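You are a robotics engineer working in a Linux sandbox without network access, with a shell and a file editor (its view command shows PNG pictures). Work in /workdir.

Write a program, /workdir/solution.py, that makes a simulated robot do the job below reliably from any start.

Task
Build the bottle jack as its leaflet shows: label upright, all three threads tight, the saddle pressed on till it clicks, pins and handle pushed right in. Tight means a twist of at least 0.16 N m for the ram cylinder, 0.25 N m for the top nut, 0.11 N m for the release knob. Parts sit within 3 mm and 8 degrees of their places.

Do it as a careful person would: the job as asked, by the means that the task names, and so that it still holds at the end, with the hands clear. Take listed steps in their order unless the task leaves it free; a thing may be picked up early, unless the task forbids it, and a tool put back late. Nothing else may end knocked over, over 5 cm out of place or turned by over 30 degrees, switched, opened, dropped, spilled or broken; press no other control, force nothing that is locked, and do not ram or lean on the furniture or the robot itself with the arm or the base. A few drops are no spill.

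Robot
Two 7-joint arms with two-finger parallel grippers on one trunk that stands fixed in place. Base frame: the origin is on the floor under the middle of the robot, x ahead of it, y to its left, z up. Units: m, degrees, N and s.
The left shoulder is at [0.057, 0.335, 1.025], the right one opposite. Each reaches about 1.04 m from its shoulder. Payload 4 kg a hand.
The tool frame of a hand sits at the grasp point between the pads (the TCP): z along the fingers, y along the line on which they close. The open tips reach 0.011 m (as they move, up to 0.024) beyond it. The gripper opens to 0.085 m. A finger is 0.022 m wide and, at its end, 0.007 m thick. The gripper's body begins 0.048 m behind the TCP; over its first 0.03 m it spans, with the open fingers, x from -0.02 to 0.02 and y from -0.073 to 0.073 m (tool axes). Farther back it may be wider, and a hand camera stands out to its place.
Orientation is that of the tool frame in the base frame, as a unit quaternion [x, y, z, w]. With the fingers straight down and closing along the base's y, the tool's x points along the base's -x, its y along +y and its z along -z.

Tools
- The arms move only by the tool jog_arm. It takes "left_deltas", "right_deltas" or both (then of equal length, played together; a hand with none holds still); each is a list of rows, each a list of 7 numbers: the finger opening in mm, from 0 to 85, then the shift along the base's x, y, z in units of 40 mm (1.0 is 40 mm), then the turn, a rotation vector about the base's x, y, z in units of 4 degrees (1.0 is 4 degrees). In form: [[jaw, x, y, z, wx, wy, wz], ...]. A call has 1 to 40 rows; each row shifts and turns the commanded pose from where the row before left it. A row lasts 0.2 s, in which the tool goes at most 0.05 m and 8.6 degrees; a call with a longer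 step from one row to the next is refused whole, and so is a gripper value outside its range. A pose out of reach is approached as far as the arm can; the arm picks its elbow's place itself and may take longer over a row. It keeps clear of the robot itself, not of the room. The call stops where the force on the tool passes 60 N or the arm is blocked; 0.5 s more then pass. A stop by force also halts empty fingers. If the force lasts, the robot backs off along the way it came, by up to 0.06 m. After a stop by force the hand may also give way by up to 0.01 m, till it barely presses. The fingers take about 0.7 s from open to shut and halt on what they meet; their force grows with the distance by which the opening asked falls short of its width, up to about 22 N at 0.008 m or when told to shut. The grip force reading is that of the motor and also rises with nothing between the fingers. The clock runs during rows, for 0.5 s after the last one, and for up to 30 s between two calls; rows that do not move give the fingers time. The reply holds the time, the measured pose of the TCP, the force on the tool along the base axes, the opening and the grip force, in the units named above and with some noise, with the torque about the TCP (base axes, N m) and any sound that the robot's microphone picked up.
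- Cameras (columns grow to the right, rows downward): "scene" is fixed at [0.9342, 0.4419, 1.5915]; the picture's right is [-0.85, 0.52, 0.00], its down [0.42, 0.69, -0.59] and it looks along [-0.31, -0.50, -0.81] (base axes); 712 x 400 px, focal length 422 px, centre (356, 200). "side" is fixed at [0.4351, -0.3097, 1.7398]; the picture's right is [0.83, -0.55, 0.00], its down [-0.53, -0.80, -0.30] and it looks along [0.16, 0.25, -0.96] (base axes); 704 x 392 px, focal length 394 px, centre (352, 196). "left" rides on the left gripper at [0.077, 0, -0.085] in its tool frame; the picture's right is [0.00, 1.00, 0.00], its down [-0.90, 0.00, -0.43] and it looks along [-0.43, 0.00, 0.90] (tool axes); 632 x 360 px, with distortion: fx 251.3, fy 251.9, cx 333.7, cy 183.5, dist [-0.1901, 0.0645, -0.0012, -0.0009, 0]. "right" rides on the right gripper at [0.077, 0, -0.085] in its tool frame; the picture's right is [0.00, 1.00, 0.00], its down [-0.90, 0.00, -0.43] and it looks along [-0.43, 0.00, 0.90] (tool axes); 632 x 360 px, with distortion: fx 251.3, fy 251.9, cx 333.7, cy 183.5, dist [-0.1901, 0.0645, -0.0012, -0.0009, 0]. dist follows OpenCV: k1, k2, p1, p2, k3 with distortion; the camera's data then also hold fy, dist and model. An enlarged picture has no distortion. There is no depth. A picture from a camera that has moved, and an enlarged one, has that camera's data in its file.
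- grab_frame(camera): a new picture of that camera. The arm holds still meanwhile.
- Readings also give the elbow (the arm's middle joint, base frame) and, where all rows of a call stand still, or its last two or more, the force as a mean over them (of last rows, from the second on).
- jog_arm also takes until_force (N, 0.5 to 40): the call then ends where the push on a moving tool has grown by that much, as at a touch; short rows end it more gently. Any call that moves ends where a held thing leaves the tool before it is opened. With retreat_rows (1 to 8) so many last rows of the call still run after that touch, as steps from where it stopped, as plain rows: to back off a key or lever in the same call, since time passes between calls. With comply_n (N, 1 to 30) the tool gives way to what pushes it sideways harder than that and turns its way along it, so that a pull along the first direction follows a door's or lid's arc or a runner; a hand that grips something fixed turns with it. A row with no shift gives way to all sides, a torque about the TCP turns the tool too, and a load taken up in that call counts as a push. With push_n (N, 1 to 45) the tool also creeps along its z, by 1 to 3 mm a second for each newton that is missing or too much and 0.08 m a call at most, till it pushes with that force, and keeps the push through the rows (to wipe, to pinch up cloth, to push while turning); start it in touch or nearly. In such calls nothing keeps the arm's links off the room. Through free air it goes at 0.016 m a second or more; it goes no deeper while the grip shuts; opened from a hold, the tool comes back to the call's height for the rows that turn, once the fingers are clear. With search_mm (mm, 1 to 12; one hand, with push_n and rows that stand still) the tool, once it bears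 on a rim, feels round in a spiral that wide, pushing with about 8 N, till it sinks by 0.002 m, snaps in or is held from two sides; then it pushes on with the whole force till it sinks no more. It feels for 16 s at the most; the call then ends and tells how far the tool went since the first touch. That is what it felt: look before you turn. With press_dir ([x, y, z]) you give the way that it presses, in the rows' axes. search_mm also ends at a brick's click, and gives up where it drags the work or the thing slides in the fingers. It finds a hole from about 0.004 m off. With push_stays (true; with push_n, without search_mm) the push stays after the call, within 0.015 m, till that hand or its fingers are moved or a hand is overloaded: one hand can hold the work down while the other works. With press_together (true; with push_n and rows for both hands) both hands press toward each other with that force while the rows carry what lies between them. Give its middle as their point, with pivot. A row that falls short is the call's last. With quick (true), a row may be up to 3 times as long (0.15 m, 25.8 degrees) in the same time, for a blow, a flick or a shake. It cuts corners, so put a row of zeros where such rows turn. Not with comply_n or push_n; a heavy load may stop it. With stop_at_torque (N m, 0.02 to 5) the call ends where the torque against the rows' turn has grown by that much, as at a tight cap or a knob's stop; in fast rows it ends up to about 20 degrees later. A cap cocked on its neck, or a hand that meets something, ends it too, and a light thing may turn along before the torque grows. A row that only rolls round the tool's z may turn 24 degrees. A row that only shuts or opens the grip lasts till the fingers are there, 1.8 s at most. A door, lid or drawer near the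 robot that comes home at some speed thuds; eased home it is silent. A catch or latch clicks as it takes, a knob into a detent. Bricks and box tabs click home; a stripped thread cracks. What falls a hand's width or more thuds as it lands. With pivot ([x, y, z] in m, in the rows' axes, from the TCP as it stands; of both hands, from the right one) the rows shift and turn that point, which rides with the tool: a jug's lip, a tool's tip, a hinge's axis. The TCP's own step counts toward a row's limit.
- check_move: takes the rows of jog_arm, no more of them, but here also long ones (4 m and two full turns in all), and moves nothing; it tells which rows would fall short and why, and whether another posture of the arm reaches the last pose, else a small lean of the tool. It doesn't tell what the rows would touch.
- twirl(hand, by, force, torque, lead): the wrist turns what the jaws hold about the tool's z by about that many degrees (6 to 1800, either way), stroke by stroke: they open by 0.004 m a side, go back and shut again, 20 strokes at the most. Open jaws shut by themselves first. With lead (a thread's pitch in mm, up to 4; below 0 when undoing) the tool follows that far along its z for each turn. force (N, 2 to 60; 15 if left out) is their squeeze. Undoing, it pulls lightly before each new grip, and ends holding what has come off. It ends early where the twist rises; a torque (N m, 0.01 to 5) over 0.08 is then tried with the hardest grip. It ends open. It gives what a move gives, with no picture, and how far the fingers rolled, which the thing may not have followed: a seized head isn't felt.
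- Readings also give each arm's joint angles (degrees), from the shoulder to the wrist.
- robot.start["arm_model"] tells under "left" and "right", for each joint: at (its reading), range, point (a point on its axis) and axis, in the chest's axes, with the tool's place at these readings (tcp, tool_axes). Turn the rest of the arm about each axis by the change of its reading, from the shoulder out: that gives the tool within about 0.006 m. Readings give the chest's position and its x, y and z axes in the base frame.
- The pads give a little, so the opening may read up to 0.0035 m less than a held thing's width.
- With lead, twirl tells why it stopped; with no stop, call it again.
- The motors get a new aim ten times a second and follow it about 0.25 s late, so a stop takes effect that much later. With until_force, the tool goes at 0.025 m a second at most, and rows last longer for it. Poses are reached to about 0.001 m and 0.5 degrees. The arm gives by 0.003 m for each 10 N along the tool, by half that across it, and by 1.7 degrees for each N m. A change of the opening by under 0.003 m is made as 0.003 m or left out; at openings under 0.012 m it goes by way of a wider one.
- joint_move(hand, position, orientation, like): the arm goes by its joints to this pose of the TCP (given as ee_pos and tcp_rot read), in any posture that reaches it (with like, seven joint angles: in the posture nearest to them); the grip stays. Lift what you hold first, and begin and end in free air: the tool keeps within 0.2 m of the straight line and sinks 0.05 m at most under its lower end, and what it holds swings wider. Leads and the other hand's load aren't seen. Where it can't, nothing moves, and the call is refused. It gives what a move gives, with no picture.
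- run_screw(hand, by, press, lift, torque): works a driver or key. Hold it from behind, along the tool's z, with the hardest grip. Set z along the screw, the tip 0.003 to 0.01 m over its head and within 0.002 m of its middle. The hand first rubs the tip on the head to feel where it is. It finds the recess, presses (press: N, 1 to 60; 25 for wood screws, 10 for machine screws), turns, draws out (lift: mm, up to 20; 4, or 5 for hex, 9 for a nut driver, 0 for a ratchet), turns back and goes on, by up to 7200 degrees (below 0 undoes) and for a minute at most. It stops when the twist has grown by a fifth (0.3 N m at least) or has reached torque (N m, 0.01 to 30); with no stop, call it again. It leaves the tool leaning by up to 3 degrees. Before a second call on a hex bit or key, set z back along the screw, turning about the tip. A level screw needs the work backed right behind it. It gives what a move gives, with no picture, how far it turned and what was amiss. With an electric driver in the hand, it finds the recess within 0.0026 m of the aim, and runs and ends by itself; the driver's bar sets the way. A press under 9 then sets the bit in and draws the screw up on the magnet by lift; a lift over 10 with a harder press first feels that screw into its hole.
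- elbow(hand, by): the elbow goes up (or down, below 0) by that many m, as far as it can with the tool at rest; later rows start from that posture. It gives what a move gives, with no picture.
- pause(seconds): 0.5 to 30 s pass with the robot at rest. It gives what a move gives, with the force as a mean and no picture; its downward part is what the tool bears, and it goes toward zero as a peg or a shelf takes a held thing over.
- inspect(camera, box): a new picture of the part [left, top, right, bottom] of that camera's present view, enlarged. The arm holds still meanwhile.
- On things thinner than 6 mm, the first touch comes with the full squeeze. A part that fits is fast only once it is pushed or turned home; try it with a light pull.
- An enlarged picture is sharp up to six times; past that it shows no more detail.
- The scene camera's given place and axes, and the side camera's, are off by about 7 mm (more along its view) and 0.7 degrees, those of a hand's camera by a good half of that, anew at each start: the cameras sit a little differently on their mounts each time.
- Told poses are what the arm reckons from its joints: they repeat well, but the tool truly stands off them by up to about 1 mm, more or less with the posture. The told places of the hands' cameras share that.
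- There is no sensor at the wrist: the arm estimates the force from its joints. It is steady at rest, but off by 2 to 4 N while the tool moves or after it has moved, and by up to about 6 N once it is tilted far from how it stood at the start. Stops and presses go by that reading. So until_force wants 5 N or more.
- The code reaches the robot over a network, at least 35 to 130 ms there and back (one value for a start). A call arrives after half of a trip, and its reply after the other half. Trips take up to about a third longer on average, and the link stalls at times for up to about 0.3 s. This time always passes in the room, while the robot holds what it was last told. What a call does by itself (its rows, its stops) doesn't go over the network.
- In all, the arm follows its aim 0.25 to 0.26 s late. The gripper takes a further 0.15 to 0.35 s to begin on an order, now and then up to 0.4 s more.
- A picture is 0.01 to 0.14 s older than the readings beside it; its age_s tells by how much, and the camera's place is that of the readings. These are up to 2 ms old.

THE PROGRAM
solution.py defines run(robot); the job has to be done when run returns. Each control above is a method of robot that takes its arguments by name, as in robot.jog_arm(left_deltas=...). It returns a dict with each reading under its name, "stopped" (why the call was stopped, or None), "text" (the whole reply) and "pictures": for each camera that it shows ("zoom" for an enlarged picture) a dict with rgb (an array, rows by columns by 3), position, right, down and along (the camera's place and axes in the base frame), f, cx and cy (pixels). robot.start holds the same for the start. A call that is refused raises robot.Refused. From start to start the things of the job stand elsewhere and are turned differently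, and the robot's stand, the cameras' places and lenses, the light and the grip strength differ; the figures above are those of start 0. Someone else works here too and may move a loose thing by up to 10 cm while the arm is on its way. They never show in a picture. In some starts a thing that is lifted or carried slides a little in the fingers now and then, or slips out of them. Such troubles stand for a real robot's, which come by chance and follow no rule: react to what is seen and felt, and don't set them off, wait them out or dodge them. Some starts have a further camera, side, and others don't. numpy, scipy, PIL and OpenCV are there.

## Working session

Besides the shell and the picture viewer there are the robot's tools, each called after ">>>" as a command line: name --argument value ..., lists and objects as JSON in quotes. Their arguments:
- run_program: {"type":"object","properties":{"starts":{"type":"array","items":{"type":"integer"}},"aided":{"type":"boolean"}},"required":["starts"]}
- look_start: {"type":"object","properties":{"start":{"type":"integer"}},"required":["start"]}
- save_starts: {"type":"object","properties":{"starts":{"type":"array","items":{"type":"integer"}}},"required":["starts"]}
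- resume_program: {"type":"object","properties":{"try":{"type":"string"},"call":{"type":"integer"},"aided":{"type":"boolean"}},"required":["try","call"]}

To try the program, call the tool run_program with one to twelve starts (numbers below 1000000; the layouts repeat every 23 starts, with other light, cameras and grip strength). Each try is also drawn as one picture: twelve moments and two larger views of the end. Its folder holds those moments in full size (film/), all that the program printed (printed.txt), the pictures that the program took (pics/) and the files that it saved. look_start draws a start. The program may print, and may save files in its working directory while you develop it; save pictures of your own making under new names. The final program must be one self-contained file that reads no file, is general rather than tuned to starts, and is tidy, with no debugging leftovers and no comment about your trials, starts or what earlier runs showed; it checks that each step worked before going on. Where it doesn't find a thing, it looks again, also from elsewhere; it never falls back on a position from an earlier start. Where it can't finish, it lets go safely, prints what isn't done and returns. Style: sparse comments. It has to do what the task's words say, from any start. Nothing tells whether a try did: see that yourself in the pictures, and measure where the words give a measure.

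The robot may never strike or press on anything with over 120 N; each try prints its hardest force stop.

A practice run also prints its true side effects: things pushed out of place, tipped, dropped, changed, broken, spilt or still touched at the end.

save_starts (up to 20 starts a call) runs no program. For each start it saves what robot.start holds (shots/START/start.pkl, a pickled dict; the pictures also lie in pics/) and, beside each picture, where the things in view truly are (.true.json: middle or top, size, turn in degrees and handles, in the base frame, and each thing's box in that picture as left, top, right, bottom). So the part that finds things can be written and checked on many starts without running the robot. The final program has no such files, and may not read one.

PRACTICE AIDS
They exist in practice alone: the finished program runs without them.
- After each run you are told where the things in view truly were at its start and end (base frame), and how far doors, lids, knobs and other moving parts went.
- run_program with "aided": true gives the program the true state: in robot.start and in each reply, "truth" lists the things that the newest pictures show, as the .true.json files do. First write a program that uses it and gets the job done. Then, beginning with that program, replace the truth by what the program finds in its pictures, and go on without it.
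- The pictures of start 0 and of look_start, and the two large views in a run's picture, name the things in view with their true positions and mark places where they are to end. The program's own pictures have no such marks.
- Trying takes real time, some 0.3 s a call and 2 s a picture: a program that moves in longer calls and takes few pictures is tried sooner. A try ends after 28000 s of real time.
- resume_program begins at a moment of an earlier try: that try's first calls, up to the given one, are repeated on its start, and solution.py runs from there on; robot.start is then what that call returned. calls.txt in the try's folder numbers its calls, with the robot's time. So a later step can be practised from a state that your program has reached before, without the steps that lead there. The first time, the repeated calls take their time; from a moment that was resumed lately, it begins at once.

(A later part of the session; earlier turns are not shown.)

```bash
cd /workdir && cat src/40_parts.py src/45_bench.py
```

```text
# ---------------------------------------------------------------- the parts, their places and the ways to hold them

TABLE = 0.74
ROUND = range(0, 360, 15)
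TILTS = range(-165, 181, 15)
STEEL = (GREY, BLACK)
Hold = namedtuple("Hold", "T width gap spot cost dip", defaults=(EYE,))


def pinches(width, length, F, spins=(0,), offsets=(0,), bites=(3, 6, 10), sides=(-5, 0, 5), tilts=TILTS, gap=12, toll=0):
    """Ways to pinch a strip along F's z axis; the fingertips go past the aim by bite, tilted about the closing axis."""
    tip, found = tip_reach(width), []
    strip = np.outer(np.linspace(-0.5, 0.5, 61) * length * MM, Z)
    for spin, offset, bite, side, tilt in product(spins, offsets, bites, sides, tilts):
        T = mm(z=offset) @ turn(Z, spin) @ turn(Y, 180 - tilt) @ mm(side, 0, bite - tip)
        x, _, z = apply(inv(T), strip).T / MM
        on = (abs(x) < 9) & (z < tip - 1) & (z > tip - 36)
        if on.mean() * length > 3.5:
            found.append(Hold(F @ T, width, gap, apply(F, strip[on].mean(0)), toll + 5 / (on.mean() * length) + abs(side) / 20))
    return found


def wall_pinches(radius):
    """Ways to take a ring's wall between the corners of the pads, which dip on to what it lies on.
    On a pedestal they close at a slant, so that one corner gets in between the ring and the spigot."""
    holds = []
    for slant, tilt, side in product((0, 30, 35), (25, 35, 45), (1, -1)):
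        wall = mm(0, side * radius, 2) @ turn(X, -side * slant) @ mm(z=1)
        tool = turn(Y, 180 + tilt) @ mm(11, 0, -tip_reach(4))
        dip = inv(tool) @ mm(0, side * slant / 30, -4.5) @ tool
        holds.append(Hold(wall @ tool, 4, 9, pos(wall), 0.5 * (slant == 30), dip))
    return holds


def pokes(top, tilts, opening):
    """Ways to set the fingertips on the trailing end of a part: flat if they are open, else with their front edge."""
    return [Hold(mm(z=top) @ turn(Y, 180 - tilt) @ mm(0 if opening else -11 * np.sign(tilt), 0, -tip_reach(opening)),
                 opening, 0, Z * top * MM, 0) for tilt in tilts]


def twists(width, tips, gap=10):
    return [Hold(mm(z=tips + tip_reach(width)) @ turn(Y, 180), width, gap, Z * tips * MM, 0)]


def suits(shape, hold):
    """Whether the part keeps out of the fingers' way and off the rest of the hand."""
    points = apply(inv(hold.T), shape.hull)
    x, y, z = points.T / MM
    beside = abs(y) - hold.width / 2
    in_way = (abs(x) < 12) & (beside > 0.9) & (beside < hold.gap / 2 + 7.5) & (z < tip_reach(hold.width))
    at_palm = (abs(x) < 32) & (z < -46)
    return not (in_way | at_palm).any() and clearance(points, gripper(round(hold.width))[1], 2 * MM).min() > 0.6 * MM


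class Grips:
    """A set of holds, each of which may be taken at any of these spins about the part's z axis."""

    def __init__(self, holds, spins=ROUND):
        self.holds = holds
        self.tools = np.array([turn(Z, a) for a in spins])[:, None] @ np.array([hold.T for hold in holds])
        self.spots = np.array([apply(turn(Z, a), [hold.spot for hold in holds]) for a in spins])
        self.costs = np.array([hold.cost for hold in holds])
        self.corners = np.array([hand_corners(round(hold.width)) for hold in holds])

    def shun(self, failed):
        """Makes a hold that failed, and those like it, dearer."""
        gaps = np.array([apart(hold.T, failed.T) for hold in self.holds])
        self.costs = self.costs + np.exp(-((gaps / (6 * MM, 20)) ** 2).sum(1))


class Thing:
    """Something on the bench. Its rests are the ways that it can lie, each with the span of yaws that look different.
    A fit has to score more than bar to tell it from its empty seat."""
    soft = False

    def __init__(self, name, shape, rests, tints=STEEL, seat=None, bar=0.36):
        self.name, self.shape, self.tints, self.seat, self.bar = name, shape, tints, seat, bar
        self.rests = [(self.grounded(R), span) for R, span in rests]
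        self.skin, self.T, self.fitted, self.misses = shape.hull, None, False, []

    def grounded(self, R):
        x, y, _ = apply(R, self.shape.centre)
        return shift(-x, -y, -apply(R, self.shape.hull)[:, 2].min()) @ R

    @property
    def centre(self):
        return apply(self.T, self.shape.centre)

    @property
    def solids(self):
        return [] if self.T is None else self.shape.placed(self.T)


class Part(Thing):
    """A part of the jack. It goes down its z axis to goal, a pose on the base, and meets the part named into
    entry mm before that. It is let go at one of shorts mm before it and comes to rest drop mm before it."""

    def __init__(self, name, shape, rests, holds, goal, entry, shorts=(0,), into="base", spins=ROUND, clear=0,
                 drop=0, play=1.2, middle=None, overhang=25, soft=False, **known):
        super().__init__(name, shape, rests, **known)
        self.holds, self.spins, self.goal, self.into, self.soft = holds, spins, goal, into, soft
        self.entry, self.clear, self.shorts, self.overhang = entry, max(entry, clear), shorts, overhang
        self.drop, self.play = drop, play
        self.middle = shape.centre if middle is None else np.array(middle) * MM
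        self.either_end, self.offered, self.doubted = shape is CYLINDER, False, False
        if soft:
            self.skin = circle(shape.solids[0].size[:2].mean(), 3.5 * MM, 60)

    @cached_property
    def grips(self):
        return Grips([hold for hold in self.holds() if self.soft or suits(self.shape, hold)], self.spins)

    def reversed(self):
        return self.T @ turn(Y, 180, self.shape.centre)


def tipped(*degrees):
    return [(turn(Y, d), 360 if d % 180 else 0) for d in degrees]


def pin(name, seat, y):
    return Part(name, PIN, tipped(84.5, 180), lambda: pinches(16, 9, mm(z=35), offsets=(0, 3, 6), bites=(4, 6, 9), gap=9),
                mm(20.5, y, 85) @ turn(Y, -90), 30, (7, 12), drop=12, middle=(0, 0, 24), tints=(YELLOW, *STEEL), bar=0.48,
                seat=("pump board", mm(-63, seat, 34.6) @ turn(Y, -90)))


def catalogue():
    """The boards, the base and the parts in the order of the leaflet."""
    flat, wood = [(EYE, 360)], (YELLOW, RED)
    lever_rests = flat + [(R, 360) for R in (turn(Y, 90), turn(Y, -90), turn(Y, 180), turn(X, 90), turn(X, -90))]
    return [
        Thing("seal board", SEAL_BOARD, flat, wood),
        Thing("pump board", PUMP_BOARD, flat, wood),
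        Thing("base", BASE, flat, (RED,)),
        Part("release knob", KNOB, tipped(0, 62, 90, 180), lambda: pinches(25, 10, mm(z=21.5)),
             mm(-43, -44, 17.5), 8, (3,), clear=10.5, drop=3, middle=(0, 0, 20), seat=("pump board", mm(98, 4, 6.5))),
        Part("O-ring", O_RING, tipped(0), lambda: wall_pinches(26),
             mm(z=19.8) @ turn(Z, 7.5), 20, (16,), soft=True, tints=(BLACK,), bar=0.42, seat=("seal board", mm(-91, -45, 27))),
        Part("ram cylinder", CYLINDER, tipped(90, 0),
             lambda: pinches(31.8, 112, mm(z=59), offsets=(0, 12, 24, 48), bites=(6, 10, 18), sides=(0,)),
             mm(z=16), 14, (4.5,), drop=4.5, overhang=18, seat=("seal board", mm(91, -46, 6))),
        Part("oil tank", TANK, tipped(0, 90, 180),
             lambda: pinches(55.6, 98, mm(z=50), ROUND, (0, 25, 42), (10,), (0,), range(-135, 136, 15), gap=16),
             mm(z=23), 8, spins=(0,), clear=111, tints=(RED, YELLOW), seat=("seal board", mm(88, 42, 18))),
        Part("ram", RAM, tipped(0, 90, 180),
             lambda: pinches(24, 146, mm(z=74.5), offsets=(0, 15, 52, 62), bites=(5, 10), sides=(0,)),
             mm(z=16), 118, (0, 45), "ram cylinder", overhang=15, tints=(YELLOW, *STEEL), seat=("seal board", mm(8, 52, 6))),
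        Part("top nut", NUT, [(EYE, 60), (turn(Y, 180), 0), *tipped(90)],
             lambda: pinches(44, 13, mm(z=19.5)) + pinches(56.4, 10, mm(z=6), (0, 15, 30, 45), toll=0.4),
             mm(z=123), 42, (4,), "ram", range(0, 360, 60), drop=4, seat=("seal board", mm(2, -40, 18))),
        Part("wiper ring", WIPER, tipped(0), lambda: wall_pinches(14.6),
             mm(z=144.9), 20, (19,), "ram", soft=True, tints=(BLUE,), bar=0.42, seat=("seal board", mm(-79, 52, 27))),
        Part("saddle", SADDLE, tipped(0, 40, 90, 180), lambda: pinches(36, 9, mm(z=15), bites=(1.5, 3, 6)),
             mm(z=155), 10, (1,), "ram", drop=1, middle=(0, 0, 14), seat=("pump board", mm(99, 66, 8))),
        Part("plunger", PLUNGER, [(EYE, 180), (turn(Y, 180), 180), (turn(Y, 90), 360), (turn(X, 87), 360)],
             lambda: pinches(12, 22, mm(z=68), (90,), (0, 4)) + pinches(20, 20, mm(z=67.5), (0,), (0, 4), toll=0.5),
             mm(0, -84, 16), 40, (0, 22), spins=(0, 180), middle=(0, 0, 46), tints=(YELLOW, *STEEL),
             seat=("pump board", mm(38, 65, 6))),
        Part("lever", LEVER, lever_rests,
             lambda: pinches(19, 56, mm(0, -15, 14) @ ALONG_Y, (90, 270), (-19, -9, 4, 18), (4, 8), (0,))
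             + pinches(25, 56, mm(0, -15, 12.5) @ ALONG_Y, (0, 180), (-19, -9, 4, 18), (4,), (0,), toll=0.5),
             mm(0, -54, 74), 22, (0,), "plunger", (0,), play=0.7, middle=(0, -27, 14), seat=("pump board", mm(-24.5, 65, 18))),
        pin("post pin", 62, -54),
        pin("plunger pin", 4, -84),
        Part("handle", HANDLE, tipped(88.7),
             lambda: pinches(15, 118, mm(z=60), offsets=(5, 20, 35, 45), bites=(5, 8), sides=(0,), tilts=range(-135, 136, 15)),
             mm(0, -97.3, 88) @ turn(X, 90), 38.2, into="lever", overhang=35, tints=(RED, *STEEL),
             seat=("pump board", mm(-95, -64.5, 37.5) @ ALONG_X))]


def room(base):
    """What stands round the work: the leaflet on its easel, the walls and the things at the far end of the bench."""
    return [block(0, 150, -310, 115, -20, 300, base @ mm(205) @ turn(Y, 22)), block(-260, 430, 380, 480, -10, 28, base),
            block(-260, 430, 480, 700, -10, 300, base), block(430, 600, -700, 700, -700, 1500, base),
            block(-700, 600, -700, -544, -700, 1500, base)]


# ---------------------------------------------------------------- finding things

LOW, HIGH = (0.3, -0.58), (0.96, 0.48)
SURE, LIKELY, FAINT = 0.55, 0.42, 0.36


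def lying(thing, T):
    return slack(shift(apply(T, thing.shape.centre)), (4, 4, 0.25), (0.3, 0.3, 5))


def nearest_fit(thing, starts, view, give, others, further=()):
    """The best fit from several starts; the first of them is preferred, the further ones are a last resort."""
    best = fit(thing.shape, starts[0], [view], give, others)
    for poses, spreads, enough, margin in ((starts, FINE, 0.65, 0.02), (further, COARSE, SURE, 0.12)):
        if best.score < enough:
            fits = [fit(thing.shape, T, [view], give, others, spreads) for T in poses]
            best = max([best, *fits], key=lambda f: f.score + margin * (f is best))
    return best


def label_pose(T, views, others):
    """The tank's pose with its label toward -x and upright, and whether an end of the label was in sight."""
    degrees, heights = np.arange(0, 360, 2), np.arange(23.5, 77)
    normals = circle(1, 0, len(degrees))
    points = apply(T, (28 * normals + heights[:, None, None] * Z) * MM).reshape(-1, 3)
    yellow = np.zeros(len(points))
    for view in views:
        facing = (unit(view.eye - points) * np.tile(normals @ T[:3, :3].T, (len(heights), 1))).sum(1) > 0.2
        shows = facing & view.inside(view.project(points)[0]) & ~hidden(points, view.eye, [*view.screens, *others])
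        r, g, b = ((view.colours(points) + 10) / view.white).T
        yellow += shows * ((g - b > 0.25 * r) * 1.0 - ((g < 0.65 * r) & (g - b < 0.15 * r)))
    windows = np.sign(yellow).reshape(len(heights), -1) @ (abs(wrap(degrees[:, None] - degrees)) < 63)
    votes = windows[6:-6].mean(0)
    likely = votes > votes.max() - 1.2
    middle = np.degrees(np.angle(np.exp(1j * np.radians(degrees[likely])).sum()))
    upright = (windows[-3:] - windows[:3]).mean(0)[votes.argmax()] > -15
    T = T @ turn(Z, middle + 180)
    return T if upright else T @ turn(X, 180, TANK.centre), likely.sum() < 6 and votes.max() > 6


class Bench:
    """What is known of the things on the bench. A thing's T is None while it is held or lost."""

    def __init__(self):
        self.things = {thing.name: thing for thing in catalogue()}
        self.fixtures = [thing for thing in self.things.values() if not isinstance(thing, Part)]
        self.parts = [thing for thing in self.things.values() if isinstance(thing, Part)]
        self.base, self.origin = self.things["base"], None

    def solids(self, *without):
        return [s for thing in self.things.values() if thing not in without for s in thing.solids]

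    def obstacles(self, *without):
        return self.solids(*without) + ([] if self.origin is None else room(self.origin))

    def level(self, point):
        """The height of the top that lies under this point."""
        slabs = [thing.solids[0] for thing in self.fixtures if thing.T is not None]
        return max([s.high[2] for s in slabs if (abs(s.local(point)) < s.size)[:2].all()], default=TABLE)

    def put(self, thing, T):
        if thing is self.base and thing.T is not None:
            for part in self.parts:
                if part.fitted:
                    part.T = T @ inv(thing.T) @ part.T
        thing.T = T

    def appraise(self, thing, T, views, spreads, by_colour=False):
        """Fits the thing in each view by itself and scores the mean pose by its edges, its colour and past misses."""
        others = self.solids(thing)
        fits = [fit(thing.shape, T, [view], lying(thing, T), others, spreads) for view in views]
        weights = np.array([f.length for f in fits]) + 1e-9
        score = np.average([f.score for f in fits], weights=weights)
        trust = weights * np.array([f.score + 0.01 for f in fits]) ** 4
        T = blend(fits[0].T, fits[-1].T, trust[-1] / trust.sum())
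        if by_colour or thing.soft:
            score *= min(0.3 + np.mean(sum((view.tinted(thing, f.T, others) for f, view in zip(fits, views)), []) or [0]), 1)
        misses = sum(norm(miss - apply(T, thing.shape.centre)) < 10 * MM for miss in thing.misses)
        return Fit(T, score * 0.8 ** misses, weights.sum())

    def claim(self, thing, mosaics):
        for view in mosaics:
            view.claim(thing.shape, self.appraise(thing, thing.T, [view], (2, 1)).T, self.solids(thing))

    def stays(self, thing, mosaics):
        """Whether the thing plainly is where it was last seen."""
        if thing.T is None:
            return False
        found = self.appraise(thing, thing.T, mosaics, (3, 1.6, 0.9))
        if found.score < 0.5 or norm(apply(found.T, thing.shape.centre) - thing.centre) > 5 * MM:
            return False
        self.claim(thing, mosaics)
        return True

    def identify(self, thing, candidates, mosaics, arms, needed, by_colour=False):
        """Takes the candidate that enlarged pictures bear out best, if one is good enough."""
        ranked = sorted((self.appraise(thing, T, mosaics, (3, 1.6, 0.9), by_colour) for T in candidates), key=lambda f: -f.score)
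        best = None
        for rough in ranked[:4]:
            if rough.score < 0.25 or best and best.score > rough.score - 0.05:
                break
            views = mosaics if thing in self.fixtures else [arm.shoot(apply(rough.T, thing.shape.hull), 6) for arm in arms]
            found = rough if thing in self.fixtures else self.appraise(thing, rough.T, views, (2, 1, 0.6, 0.4), by_colour)
            if found.score > (best.score if best else max(needed, thing.bar)):
                best, seen = found, views
        if best:
            self.put(thing, label_pose(best.T, seen, self.solids(thing))[0] if thing.shape is TANK else best.T)
            self.claim(thing, mosaics)
        return bool(best)

    def hunt_for(self, thing, rests, level, mosaics, arms, needed):
        found = hunt(thing.shape, [(shift(z=level) @ T, span) for T, span in rests], mosaics, LOW, HIGH, 40)
        if thing in self.fixtures:
            candidates = [T @ turn(Z, a, thing.shape.centre) for T in found[:3] for a in (0, 180)]
        else:
            candidates = [T for T in found if abs(self.level(apply(T, thing.shape.centre)) - level) < 3 * MM
                          and clearance(apply(T, thing.shape.hull), self.solids(thing), MM).min() > -5 * MM][:8]
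        return self.identify(thing, candidates, mosaics, arms, needed, True)

    def survey(self, arms, due):
        """Looks over the table from where the hands are; due is the part that may have dropped into its place."""
        mosaics = [arm.overlook(LOW, HIGH) for arm in arms]
        for thing in self.fixtures:
            if not self.stays(thing, mosaics):
                self.hunt_for(thing, thing.rests, TABLE, mosaics, arms, LIKELY)
        if self.base.T is None:
            return
        self.origin = self.base.T if self.origin is None else self.origin
        missing = []
        for part in self.parts:
            if part.fitted:
                self.claim(part, mosaics)
            elif part is due or not self.stays(part, mosaics):
                board, seat = self.things[part.seat[0]].T, part.seat[1]
                places = ([] if part.T is None else [part.T]) + ([] if board is None else [board @ seat])
                if not self.identify(part, places, mosaics, arms, LIKELY):
                    part.T = None
                    missing.append(part)
        place = self.base.T @ due.goal
        if due.T is None and due.offered and not due.soft:
            due.fitted = self.identify(due, [place @ mm(z=due.drop)], mosaics, arms, SURE)
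        missing.sort(key=lambda part: -part.shape.radius)
        for everywhere, part in product((False, True), missing):
            levels = (TABLE, TABLE + 17 * MM) if everywhere else (TABLE,)
            for level in levels:
                if part.T is None:
                    self.hunt_for(part, part.rests[:None if everywhere else 1], level, mosaics, arms, LIKELY if everywhere else SURE)
        if due.T is None and due.offered and due.soft:
            due.T, due.doubted = place, True
            due.fitted = any(self.height(due, arm, range(0, 17, 4)) is not None for arm in arms)
            due.T = due.T if due.fitted else None

    def spot(self, arm, thing):
        """Measures a lying thing from close by."""
        view = arm.shoot(apply(thing.T, thing.shape.hull), 14)
        starts = [mm(x, y) @ thing.T for x, y in product((0, -3, 3), repeat=2)]
        found = nearest_fit(thing, starts, view, lying(thing, thing.T), self.solids(thing))
        if found.score < thing.bar or thing.soft and np.mean(view.tinted(thing, found.T, []) or [1]) < 0.25:
            thing.misses.append(thing.centre)
            thing.T = None
            raise Trouble(f"the {thing.name} is not where it was seen")
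        thing.T = found.T

    def fit_base(self, arm, others):
        view = arm.shoot(apply(self.base.T, BASE.hull))
        flat = shift(*self.base.T[:2, 3], TABLE) @ turn(Z, yaw_of(self.base.T))
        starts = [shift(way) @ flat for way in (0 * Z, *circle(4 * MM, 0, 4))]
        further = [shift(way) @ flat for way in (*circle(10 * MM, 0, 6), *circle(20 * MM, 0, 10))]
        give = slack(flat @ mm(0, -34, 20), (2, 2, 0.5), (0.2, 0.2, 2))
        return nearest_fit(self.base, starts, view, give, [*self.solids(self.base), *others], further)

    def spot_base(self, arm, others=()):
        """Measures the base anew; where this hand sees little of it, the other one has to see it in its place."""
        found = self.fit_base(arm, others)
        if found.score > LIKELY:
            moved = apart(found.T, self.base.T)[0] > 8 * MM
            self.put(self.base, found.T)
            if moved:
                self.spot_base(arm, others)
        elif found.length > 60 * MM:
            found = self.fit_base(arm.partner, [*others, *arm.fingers(), *arm.bulk(arm.q)[:2]])
            if found.score < FAINT or apart(found.T, self.base.T)[0] > 5 * MM:
                raise Trouble("the base is not where it was seen")

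    def spot_load(self, arm, view):
        """Measures how the held part sits in the fingers, where it may have slid or swung."""
        part, T = arm.load, arm.T @ arm.held
        if part.soft:
            pinch = arm.T @ mm(-10, 0, tip_reach(4) - 1)
            found = fit(part.shape, T, [view], slack(pinch, (1, 0.3, 1), (2.5, 2.5, 2.5)), (), (2.5, *FINE))
            arm.held = inv(arm.T) @ (found.T if found.score > FAINT else T)
            return True
        pinch = arm.T @ mm(z=tip_reach(arm.opening) - 7)
        found = fit(part.shape, T, [view], slack(pinch, (0.8, 0.3, 0.4), (0.4, 0.8, 0.4)), (), FINE)
        if found.score < 0.65:
            starts = [mm(z=-down) @ turn(arm.T[:3, 1], swing, pos(pinch)) @ T for down in (0, 3, 6, 10) for swing in (0, -7, 7)]
            loose = nearest_fit(part, starts, view, slack(pinch, (4, 0.4, 4), (0.6, 8, 1)), ())
            found = loose if loose.score > found.score + 0.07 else found
        if found.score > 0.25:
            arm.held = inv(arm.T) @ found.T
        return found.score > 0.25

    def spot_place(self, arm):
        """Measures where the held part is to go on the jack."""
        part = arm.load
        into, load = self.things[part.into], part.shape.placed(arm.T @ arm.held)
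        self.spot_base(arm, load)
        mouth = apply(self.base.T @ part.goal @ mm(z=part.entry), circle(0.035, 0, 8))
        view = arm.shoot(mouth, 12)
        give = slack(shift(mouth.mean(0)), (1, 1, 0.3), (0.3, 0.3, 0.3 if into is self.base else 1))
        if into.shape is LEVER:
            give = slack(into.T, (0.7, 0.7, 1), (2, 1, 2))
        found = fit(into.shape, into.T, [view], give, self.solids(into) + load, (2, *FINE))
        seen = found.T if found.score > LIKELY else into.T
        if into.shape is LEVER:
            return seen @ inv(into.goal) @ part.goal
        return shift(apply(seen @ inv(into.T), mouth.mean(0)) - mouth.mean(0)) @ self.base.T @ part.goal

    def height(self, part, arm, around):
        """How many mm short of its place a fitted part is, looked for at these heights; None if it is not there."""
        place = self.base.T @ part.goal
        place = frame(pos(place), part.T[:3, 1], place[:3, 2])
        view = arm.shoot(apply(place @ mm(z=np.mean(around)), part.shape.hull), 14)
        starts, others = [place @ mm(z=z) for z in around], self.solids(part)
        if part.soft:
            fits = [Fit(T, np.mean(view.tinted(part, T, others, 0.75 if part.doubted else 0.5) or [0]), 0) for T in starts]
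        else:
            give = slack(place, (0.6, 0.6, 6), (1, 1, 15 if part.shape is NUT else 2))
            if part.shape is HANDLE:
                give = slack(place, (0.8, 0.8, 6), (5, 5, 1))
            fits = [fit(part.shape, T, [view], give, others, (2.5, *FINE)) for T in starts]
        found = max(fits, key=lambda f: f.score)
        if found.score < FAINT:
            return None
        part.T = found.T
        return (inv(place) @ part.T)[2, 3] / MM

    def free_spots(self, part, count=10):
        """Spots on the table, some way apart, with the most room round them."""
        grid = apply(self.origin, np.array(list(product(range(-215, 140, 20), range(-400, 330, 20), [12]))) * MM)
        space = clearance(grid, self.obstacles(part), 0.1)
        space = np.minimum(space, (grid - pos(self.origin)) @ self.origin[:3, 0] + 0.265)
        worth = space - 0.15 * np.hypot(grid[:, 0] - 0.5, grid[:, 1])
        spots = []
        for i in np.argsort(-worth):
            if len(spots) < count and space[i] > 0.035 and all(norm(grid[i, :2] - other) > 0.05 for other in spots):
                spots.append(grid[i, :2])
        return spots
```

```bash
cd /workdir && cat src/20_vision.py src/15_shapes.py
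```

```text
# ---------------------------------------------------------------- pictures

GREY, BLACK, RED, YELLOW, BLUE = range(5)


def direction(normals):
    return np.round(np.arctan2(normals[:, 1], normals[:, 0]) * 12 / np.pi).astype(int) % 12


def camera_pose(picture):
    return frame(picture["position"], picture["down"], picture["along"])


class View:
    """An undistorted picture with its camera's pose and the solids that stand in its way."""

    def __init__(self, picture, T, screens=(), white=None):
        self.rgb, self.white = picture["rgb"], white
        self.f, self.centre = picture["f"], np.array([picture["cx"], picture["cy"]]) - 0.5
        self.T, self.screens = T, list(screens)
        self.size = np.array(self.rgb.shape[1::-1])
        self.blank = np.zeros(self.rgb.shape[:2], bool)
        self.levels, self.stacks = {}, {}

    @property
    def eye(self):
        return self.T[:3, 3]

    def project(self, points):
        c = (points - self.eye) @ self.T[:3, :3]
        depth = np.maximum(c[..., 2], 0.01)
        return c[..., :2] / depth[..., None] * self.f + self.centre, depth

    def inside(self, uv, border=3):
        column, row = np.clip(uv, 0, self.size - 1).astype(int).T
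        return ((uv > border) & (uv < self.size - 1 - border)).all(-1) & ~self.blank[row, column]

    def colours(self, points):
        uv = self.project(points)[0].astype(np.float32).reshape(len(points), -1, 2)
        rgb = cv2.remap(self.rgb, uv, None, cv2.INTER_LINEAR, borderMode=cv2.BORDER_REPLICATE)
        return rgb.reshape(points.shape).astype(float)

    def tints(self, points, black=0.75):
        r, g, b = ((self.colours(points) + 10) / self.white).T
        return np.select([r > 1.6 * g, r > 1.45 * b, b > 1.35 * r, g < black], [RED, YELLOW, BLUE, BLACK], GREY)

    def tinted(self, thing, T, others, black=0.75):
        """For each point that shows of the thing at T, whether it has one of the thing's colours."""
        skin = apply(T, thing.skin)
        shows = self.inside(self.project(skin)[0]) & ~hidden(skin, self.eye, thing.shape.placed(T) + self.screens + others)
        return list(np.isin(self.tints(skin[shows], black), thing.tints)) if shows.any() else []

    def neutral(self):
        pixels = self.rgb[::4, ::4][~self.blank[::4, ::4]] + 10.0
        order = np.argsort(pixels[:, 0] / pixels[:, 2])
        return np.median(pixels[order[len(order) // 10:len(order) // 3]], axis=0)

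    def slopes(self, level):
        """Slopes of log brightness in each colour at half size per level, in units of the picture's grain."""
        if level not in self.levels:
            image = self.rgb.astype(np.float32)
            for _ in range(level):
                image = cv2.pyrDown(image)
            image = np.log(cv2.GaussianBlur(image, (0, 0), 0.6 if level else 1.0) + 30)
            gx, gy = (cv2.Sobel(image, cv2.CV_32F, k, 1 - k, scale=0.125) for k in (1, 0))
            grain = max(np.percentile(np.sqrt((gx * gx + gy * gy).sum(2)), 35), 0.003)
            self.levels[level] = gx / grain, gy / grain
        return self.levels[level]

    def keep_shared(self, other):
        """Drops the edges that another picture of the same size does not have in the same place."""
        for level in range(4):
            own, theirs = np.array(self.slopes(level)), np.array(other.slopes(level))
            self.levels[level] = np.where((own ** 2).sum((0, 3), keepdims=True) < (theirs ** 2).sum((0, 3), keepdims=True), own, theirs)

    def outlines(self, level):
        """For each of twelve directions, how much an edge stands out near each pixel."""
        if level not in self.stacks:
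            gx, gy = self.slopes(level)
            xx, xy, yy = (gx * gx).sum(2), (gx * gy).sum(2), (gy * gy).sum(2)
            layers = []
            for a in np.radians(np.arange(0, 180, 15)):
                across = np.maximum(xx * np.cos(a) ** 2 + xy * np.sin(2 * a) + yy * np.sin(a) ** 2, 0)
                clean = np.maximum(np.sqrt(across) - 1.5 * np.sqrt(np.maximum(xx + yy - across, 0)), 0) ** 2
                near = cv2.dilate((clean / (clean + 9)).astype(np.float32), np.ones((3, 3)))
                layers.append(np.pad(near - 0.7 * cv2.GaussianBlur(near, (0, 0), 6), 1))
            self.stacks[level] = np.array(layers)
        return self.stacks[level]

    def claim(self, shape, T, others):
        """Takes the edges of a known thing out of the search for the others."""
        uv, normal, _, _, inside = self.lay(T, shape.seen(T, self.eye, others))
        stack = self.outlines(1)
        layers, (columns, rows) = direction(normal[inside]), np.round(uv[inside] / 2).astype(int).T + 1
        for k, i, j in product((-1, 0, 1), range(-2, 3), range(-2, 3)):
            stack[(layers + k) % 12, rows + i, columns + j] = 0

    def lay(self, T, edges):
        """Where the edges fall in the picture: points, normals, depths and weights, and which fall inside."""
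        at = apply(T, edges.at)
        uv, depth = self.project(at)
        tangent = self.project(at + edges.along @ T[:3, :3].T * 1e-4)[0] - uv
        foreshortening = np.minimum(np.linalg.norm(tangent, axis=1) * depth / self.f / 1e-4, 1)
        normal = unit(tangent)[:, ::-1] * (1, -1)
        return uv, normal, depth, edges.weight * foreshortening, self.inside(uv) & (depth > 0.02)

    def search(self, uv, normal, spread):
        """The offset along each normal to the edge that the picture shows near it, and how sure that is."""
        level = int(np.clip(np.log2(max(spread, 1) / 1.8), 0, 3))
        scale = 2 ** level
        spread = max(spread / scale, 1.1)
        steps = np.arange(-int(2.5 * spread) - 2, int(2.5 * spread) + 3)
        line = uv[:, None] / scale + normal[:, None] * steps[:, None]
        tangent = (normal[:, ::-1] * (1, -1))[:, None]
        gx, gy = (sum(cv2.remap(g, (line + k * tangent).astype(np.float32), None, cv2.INTER_LINEAR)
                      for k in (-1.5, 0, 1.5)) / 3 for g in self.slopes(level))
        nx, ny = normal[:, None, None, 0], normal[:, None, None, 1]
        across = np.linalg.norm(gx * nx + gy * ny, axis=2)
        lengthwise = np.linalg.norm(gy * nx - gx * ny, axis=2)[:, 1:-1]
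        a, b, c = across[:, :-2], across[:, 1:-1], across[:, 2:]
        offset = steps[1:-1] + np.clip(0.5 * (c - a) / np.maximum(2 * b - a - c, 1e-6), -0.5, 0.5)
        clean = np.maximum(b - 1.5 * lengthwise, 0) * (b >= a) * (b > c)
        strength = clean ** 2 / (clean ** 2 + 9)
        near = strength * np.exp(-0.5 * (offset / spread) ** 2)
        pull = near * np.sqrt(clean)
        return scale * (pull * offset).sum(1) / (pull.sum(1) + 1e-9), near.max(1)


Fit = namedtuple("Fit", "T score length")
COARSE = (4, 2.5, 1.5, 0.8, 0.45, 0.3)
FINE = (1.5, 0.8, 0.45, 0.3)


def match(view, T, edges, spread):
    """For each edge sample: how a small motion of the shape shifts it, how far off it is, its weight and sureness.
    The last column of the motion is a swelling of the whole outline."""
    uv, normal, depth, weight, inside = view.lay(T, edges)
    if inside.sum() < 4:
        return np.zeros((0, 7)), np.zeros(0), np.zeros(0), np.zeros(0)
    uv, normal, depth, weight, at = (a[inside] for a in (uv, normal, depth, weight, edges.at))
    offset, sure = view.search(uv, normal, spread * view.f / np.median(depth))
    pull = np.c_[normal, -(normal * (uv - view.centre)).sum(1) / view.f] @ view.T[:3, :3].T @ T[:3, :3]
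    swell = (normal * (uv - uv.mean(0))).sum(1)
    return np.c_[pull, np.cross(at, pull), unit(swell) * len(swell) ** 0.5], offset * depth / view.f, weight, sure


def solve(measure, T, give, spreads, swell=0.25):
    """Moves T, held to its start by give, till the matches that measure(T, spread) lists agree.
    The outline may look swell mm too large or small, so its size says little about its distance."""
    start, spring = T, give @ adjoint(T)
    stiffness = block_diag(spring.T @ spring, (swell * MM) ** -2)
    for spread in np.repeat(spreads, 3) * MM:
        J, off, weight, sure = map(np.concatenate, zip(*measure(T, spread)))
        w = weight * sure / (6 * MM * spread ** 2)
        H = J.T @ (J * w[:, None]) + stiffness
        T = T @ from_twist(np.linalg.solve(H, J.T @ (w * off) - stiffness[:, :6] @ twist_of(inv(start) @ T))[:6])
    overall, floor = weight @ sure / (weight.sum() + 5 * MM), np.eye(3) * (0.02 * weight.sum() + MM)
    found, expected = (J[:, :3].T @ (J[:, :3] * w[:, None]) for w in (weight * sure, weight))
    weakest = np.linalg.eigvals(np.linalg.solve(expected + floor, found + overall * floor)).real.min()
    return Fit(T, float(overall + weakest) / 2, float(weight.sum()))


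def fit(shape, T, views, give, others=(), spreads=COARSE):
    shown = {}

    def measure(T, spread):
        if spread not in shown:
            shown[spread] = [shape.seen(T, v.eye, [*v.screens, *others], 600) for v in views]
        return [match(v, T, edges, spread) for v, edges in zip(views, shown[spread])]
    return solve(measure, T, give, spreads)


def mosaic(views, low, high, level, pixel=0.8 * MM):
    """Joins pictures taken from one spot into one that looks straight down on the area from low to high."""
    eye = views[0].eye
    grid = np.stack(np.meshgrid(np.arange(high[1], low[1], -pixel), np.arange(high[0], low[0], -pixel)), -1)
    points = np.dstack([grid[..., ::-1], np.full(grid.shape[:2], level)]).astype(np.float32)
    total, weights = np.zeros(points.shape, np.float32), np.zeros(points.shape[:2], np.float32)
    for view in views:
        uv = view.project(points)[0].astype(np.float32)
        weight = np.clip(np.minimum(uv, view.size - 1 - uv).min(2), 0, 40) ** 2 * view.f ** 2
        total += cv2.remap(view.rgb, uv, None, cv2.INTER_LINEAR) * weight[..., None]
        weights += weight
    picture = {"rgb": (total / np.maximum(weights, 1e-9)[..., None]).astype(np.uint8), "f": (eye[2] - level) / pixel,
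               "cx": (high[1] - eye[1]) / pixel + 0.5, "cy": (high[0] - eye[0]) / pixel + 0.5}
    view = View(picture, frame(eye, -X, -Z), views[0].screens)
    view.blank = cv2.dilate((weights == 0).astype(np.uint8), np.ones((7, 7))) > 0
    return view


def vote(shape, T, view, xs, ys, level):
    """How well the edges of a mosaic bear out the shape at T, shifted by each of xs and each of ys."""
    edges = shape.seen(T, view.eye, count=72)
    uv, normal, depth, weight, _ = view.lay(T, edges)
    stack, scale = view.outlines(level), 2 ** level
    rows, columns = (np.clip(np.round((uv[:, [k]] - np.outer(view.f / depth, steps)) / scale) + 1, 0, size - 1).astype(int)
                     for k, steps, size in zip((1, 0), (xs, ys), stack.shape[1:]))
    index = ((direction(normal)[:, None] * stack.shape[1] + rows) * stack.shape[2])[:, :, None] + columns[:, None]
    return np.tensordot(weight / (weight.sum() + 1e-9), stack.take(index), 1)


def hunt(shape, rests, views, low, high, count=8):
    """The likeliest poses of the shape between low and high; each rest is a pose and how far to turn it."""
    level = 2 if shape.radius > 0.1 else 1
    step, found, best = 1.2 * MM * 2 ** level, [], []
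    cells = np.ceil((np.array(high) - low) / (0.35 if level == 2 else 0.19)).astype(int)
    xs, ys = (np.array_split(np.arange(a, b, step), n) for a, b, n in zip(low, high, cells))
    for rest, span in rests:
        width = np.linalg.norm(apply(rest, shape.hull)[:, :2], axis=1).max()
        for yaw in np.linspace(0, span, int(np.radians(span) * width / (2 * step)) + 1, endpoint=False):
            for x, y in product(xs, ys):
                T = shift(x.mean(), y.mean()) @ turn(Z, yaw) @ rest
                votes = sum(vote(shape, T, view, x - x.mean(), y - y.mean(), level) for view in views)
                for _ in range(2):
                    i, j = np.unravel_index(votes.argmax(), votes.shape)
                    found.append((votes[i, j], shift(x[i] - x.mean(), y[j] - y.mean()) @ T))
                    votes[max(i - 5, 0):i + 6, max(j - 5, 0):j + 6] = -1
    for _, T in sorted(found, key=lambda f: -f[0])[:600]:
        if len(best) < count and all(norm(apply(T - B, shape.centre)) > 12 * MM or apart(T, B)[1] > 20 for B in best):
            best.append(T)
    return best


# ---------------------------------------------------------------- the things, each with its leading end at z = 0

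BASE = Shape(slab(-60, 40, -105, 37, 0, 16, 0.6, 12), barrel(28.5, 33, 15, 31, 1.1, 1.3), barrel(16.3, 20.2, 15, 30, 0.4, 1),
             tube(20, 29, 15, 19.8), clevis_head(-54, 15, 96), barrel(7.2, 12, 15, 56, 1, 1, mm(0, -84)),
             barrel(4.1, 10, 15, 28, 0.8, 0.8, mm(-43, -44)))
KNOB = Shape(tube(0, 2, 0, 3), barrel(0, 4, 2.5, 12, 0.4), barrel(0, 6.5, 11, 17, 0.5), barrel(0, 12.6, 16, 27, 0.6))
O_RING = Shape(torus(26, 2))
WIPER = Shape(torus(14.6, 2.1))
CYLINDER = Shape(barrel(12.5, 16, 0, 118, 0.9, 0.3),
                 lathe([(15.4, 10.6), (16, 11.2), (16, 12)]), lathe([(16, 106), (16, 106.8), (15.4, 107.4)]))
TANK = Shape(barrel(25, 28, 0, 100, 0.6, 0.6))
RAM = Shape(barrel(0, 12, 0, 149, 1), mouth(6, 1, mm(z=149)))
NUT = Shape(barrel(12.3, 28.3, 0, 12, 1), prism(circle(25.3, 0, 6)[:, :2], 11, 26, 0.6), tube(17.1, 22.5, 12, 26),
            mouth(17.1, 1, mm(z=26)), mouth(12.3, 0.5, mm(z=21.3)), tube(12.3, 18, 12, 21.3),
            [block(-12.6, 12.6, 18, 21.9, 12, 26, turn(Z, a)) for a in range(0, 360, 60)])
SADDLE = Shape(barrel(0, 5.8, 0, 11, 0.8), barrel(0, 18, 10, 20, 0.8))
PLUNGER = Shape(barrel(0, 7, 0, 58, 0.8), clevis_head(0, 57, 80))
LEVER = Shape(slab(-9.5, 9.5, -43.5, 14, 0, 25, 0.4), cross_hole(0, 11, 9.5), cross_hole(-30, 11, 9.5),
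              barrel(8, 10.5, -81.5, -43, 0.8, 0.8, mm(z=14) @ ALONG_Y))
PIN = Shape(barrel(0, 5, 0, 31, 1), barrel(0, 8, 30, 40, 0.8))
HANDLE = Shape(barrel(5.5, 7.5, 0, 121, 0.8), barrel(0, 10, 120, 190, 1.5))


def pedestal(x, y, outer, spigot):
    return [*barrel(0, outer, 17, 27, 0.3, T=mm(x, y)), tube(0, spigot, 27, 30, mm(x, y))]


def cradle(x0, x1, y, half, top):
    return [p for side in (-1, 1) for p in slab(x0, x1, *sorted((y + side * half, y + side * (half - 3.5))), 17, top)]


SEAL_BOARD = Shape(slab(-130, 130, -88, 88, 0, 18, 0.6, 4), pedestal(-91, -45, 26.8, 22.5), pedestal(-79, 52, 15.5, 11),
                   mouth(16.5, 0.5, mm(91, -46, 18)), mouth(12.5, 0.5, mm(8, 52, 18)))
PUMP_BOARD = Shape(slab(-125, 125, -95, 95, 0, 18, 0.6, 4), [p for y in (62, 4) for p in cradle(-92, -68, y, 9, 35)],
                   [p for x in (-65, 0, 60) for p in cradle(x - 8, x + 8, -65, 12.5, 38)],
                   mouth(7.5, 0.5, mm(39, 65, 18)), mouth(6.5, 0.5, mm(99, 66, 18)), mouth(4.5, 0.5, mm(98, 4, 18)))
```

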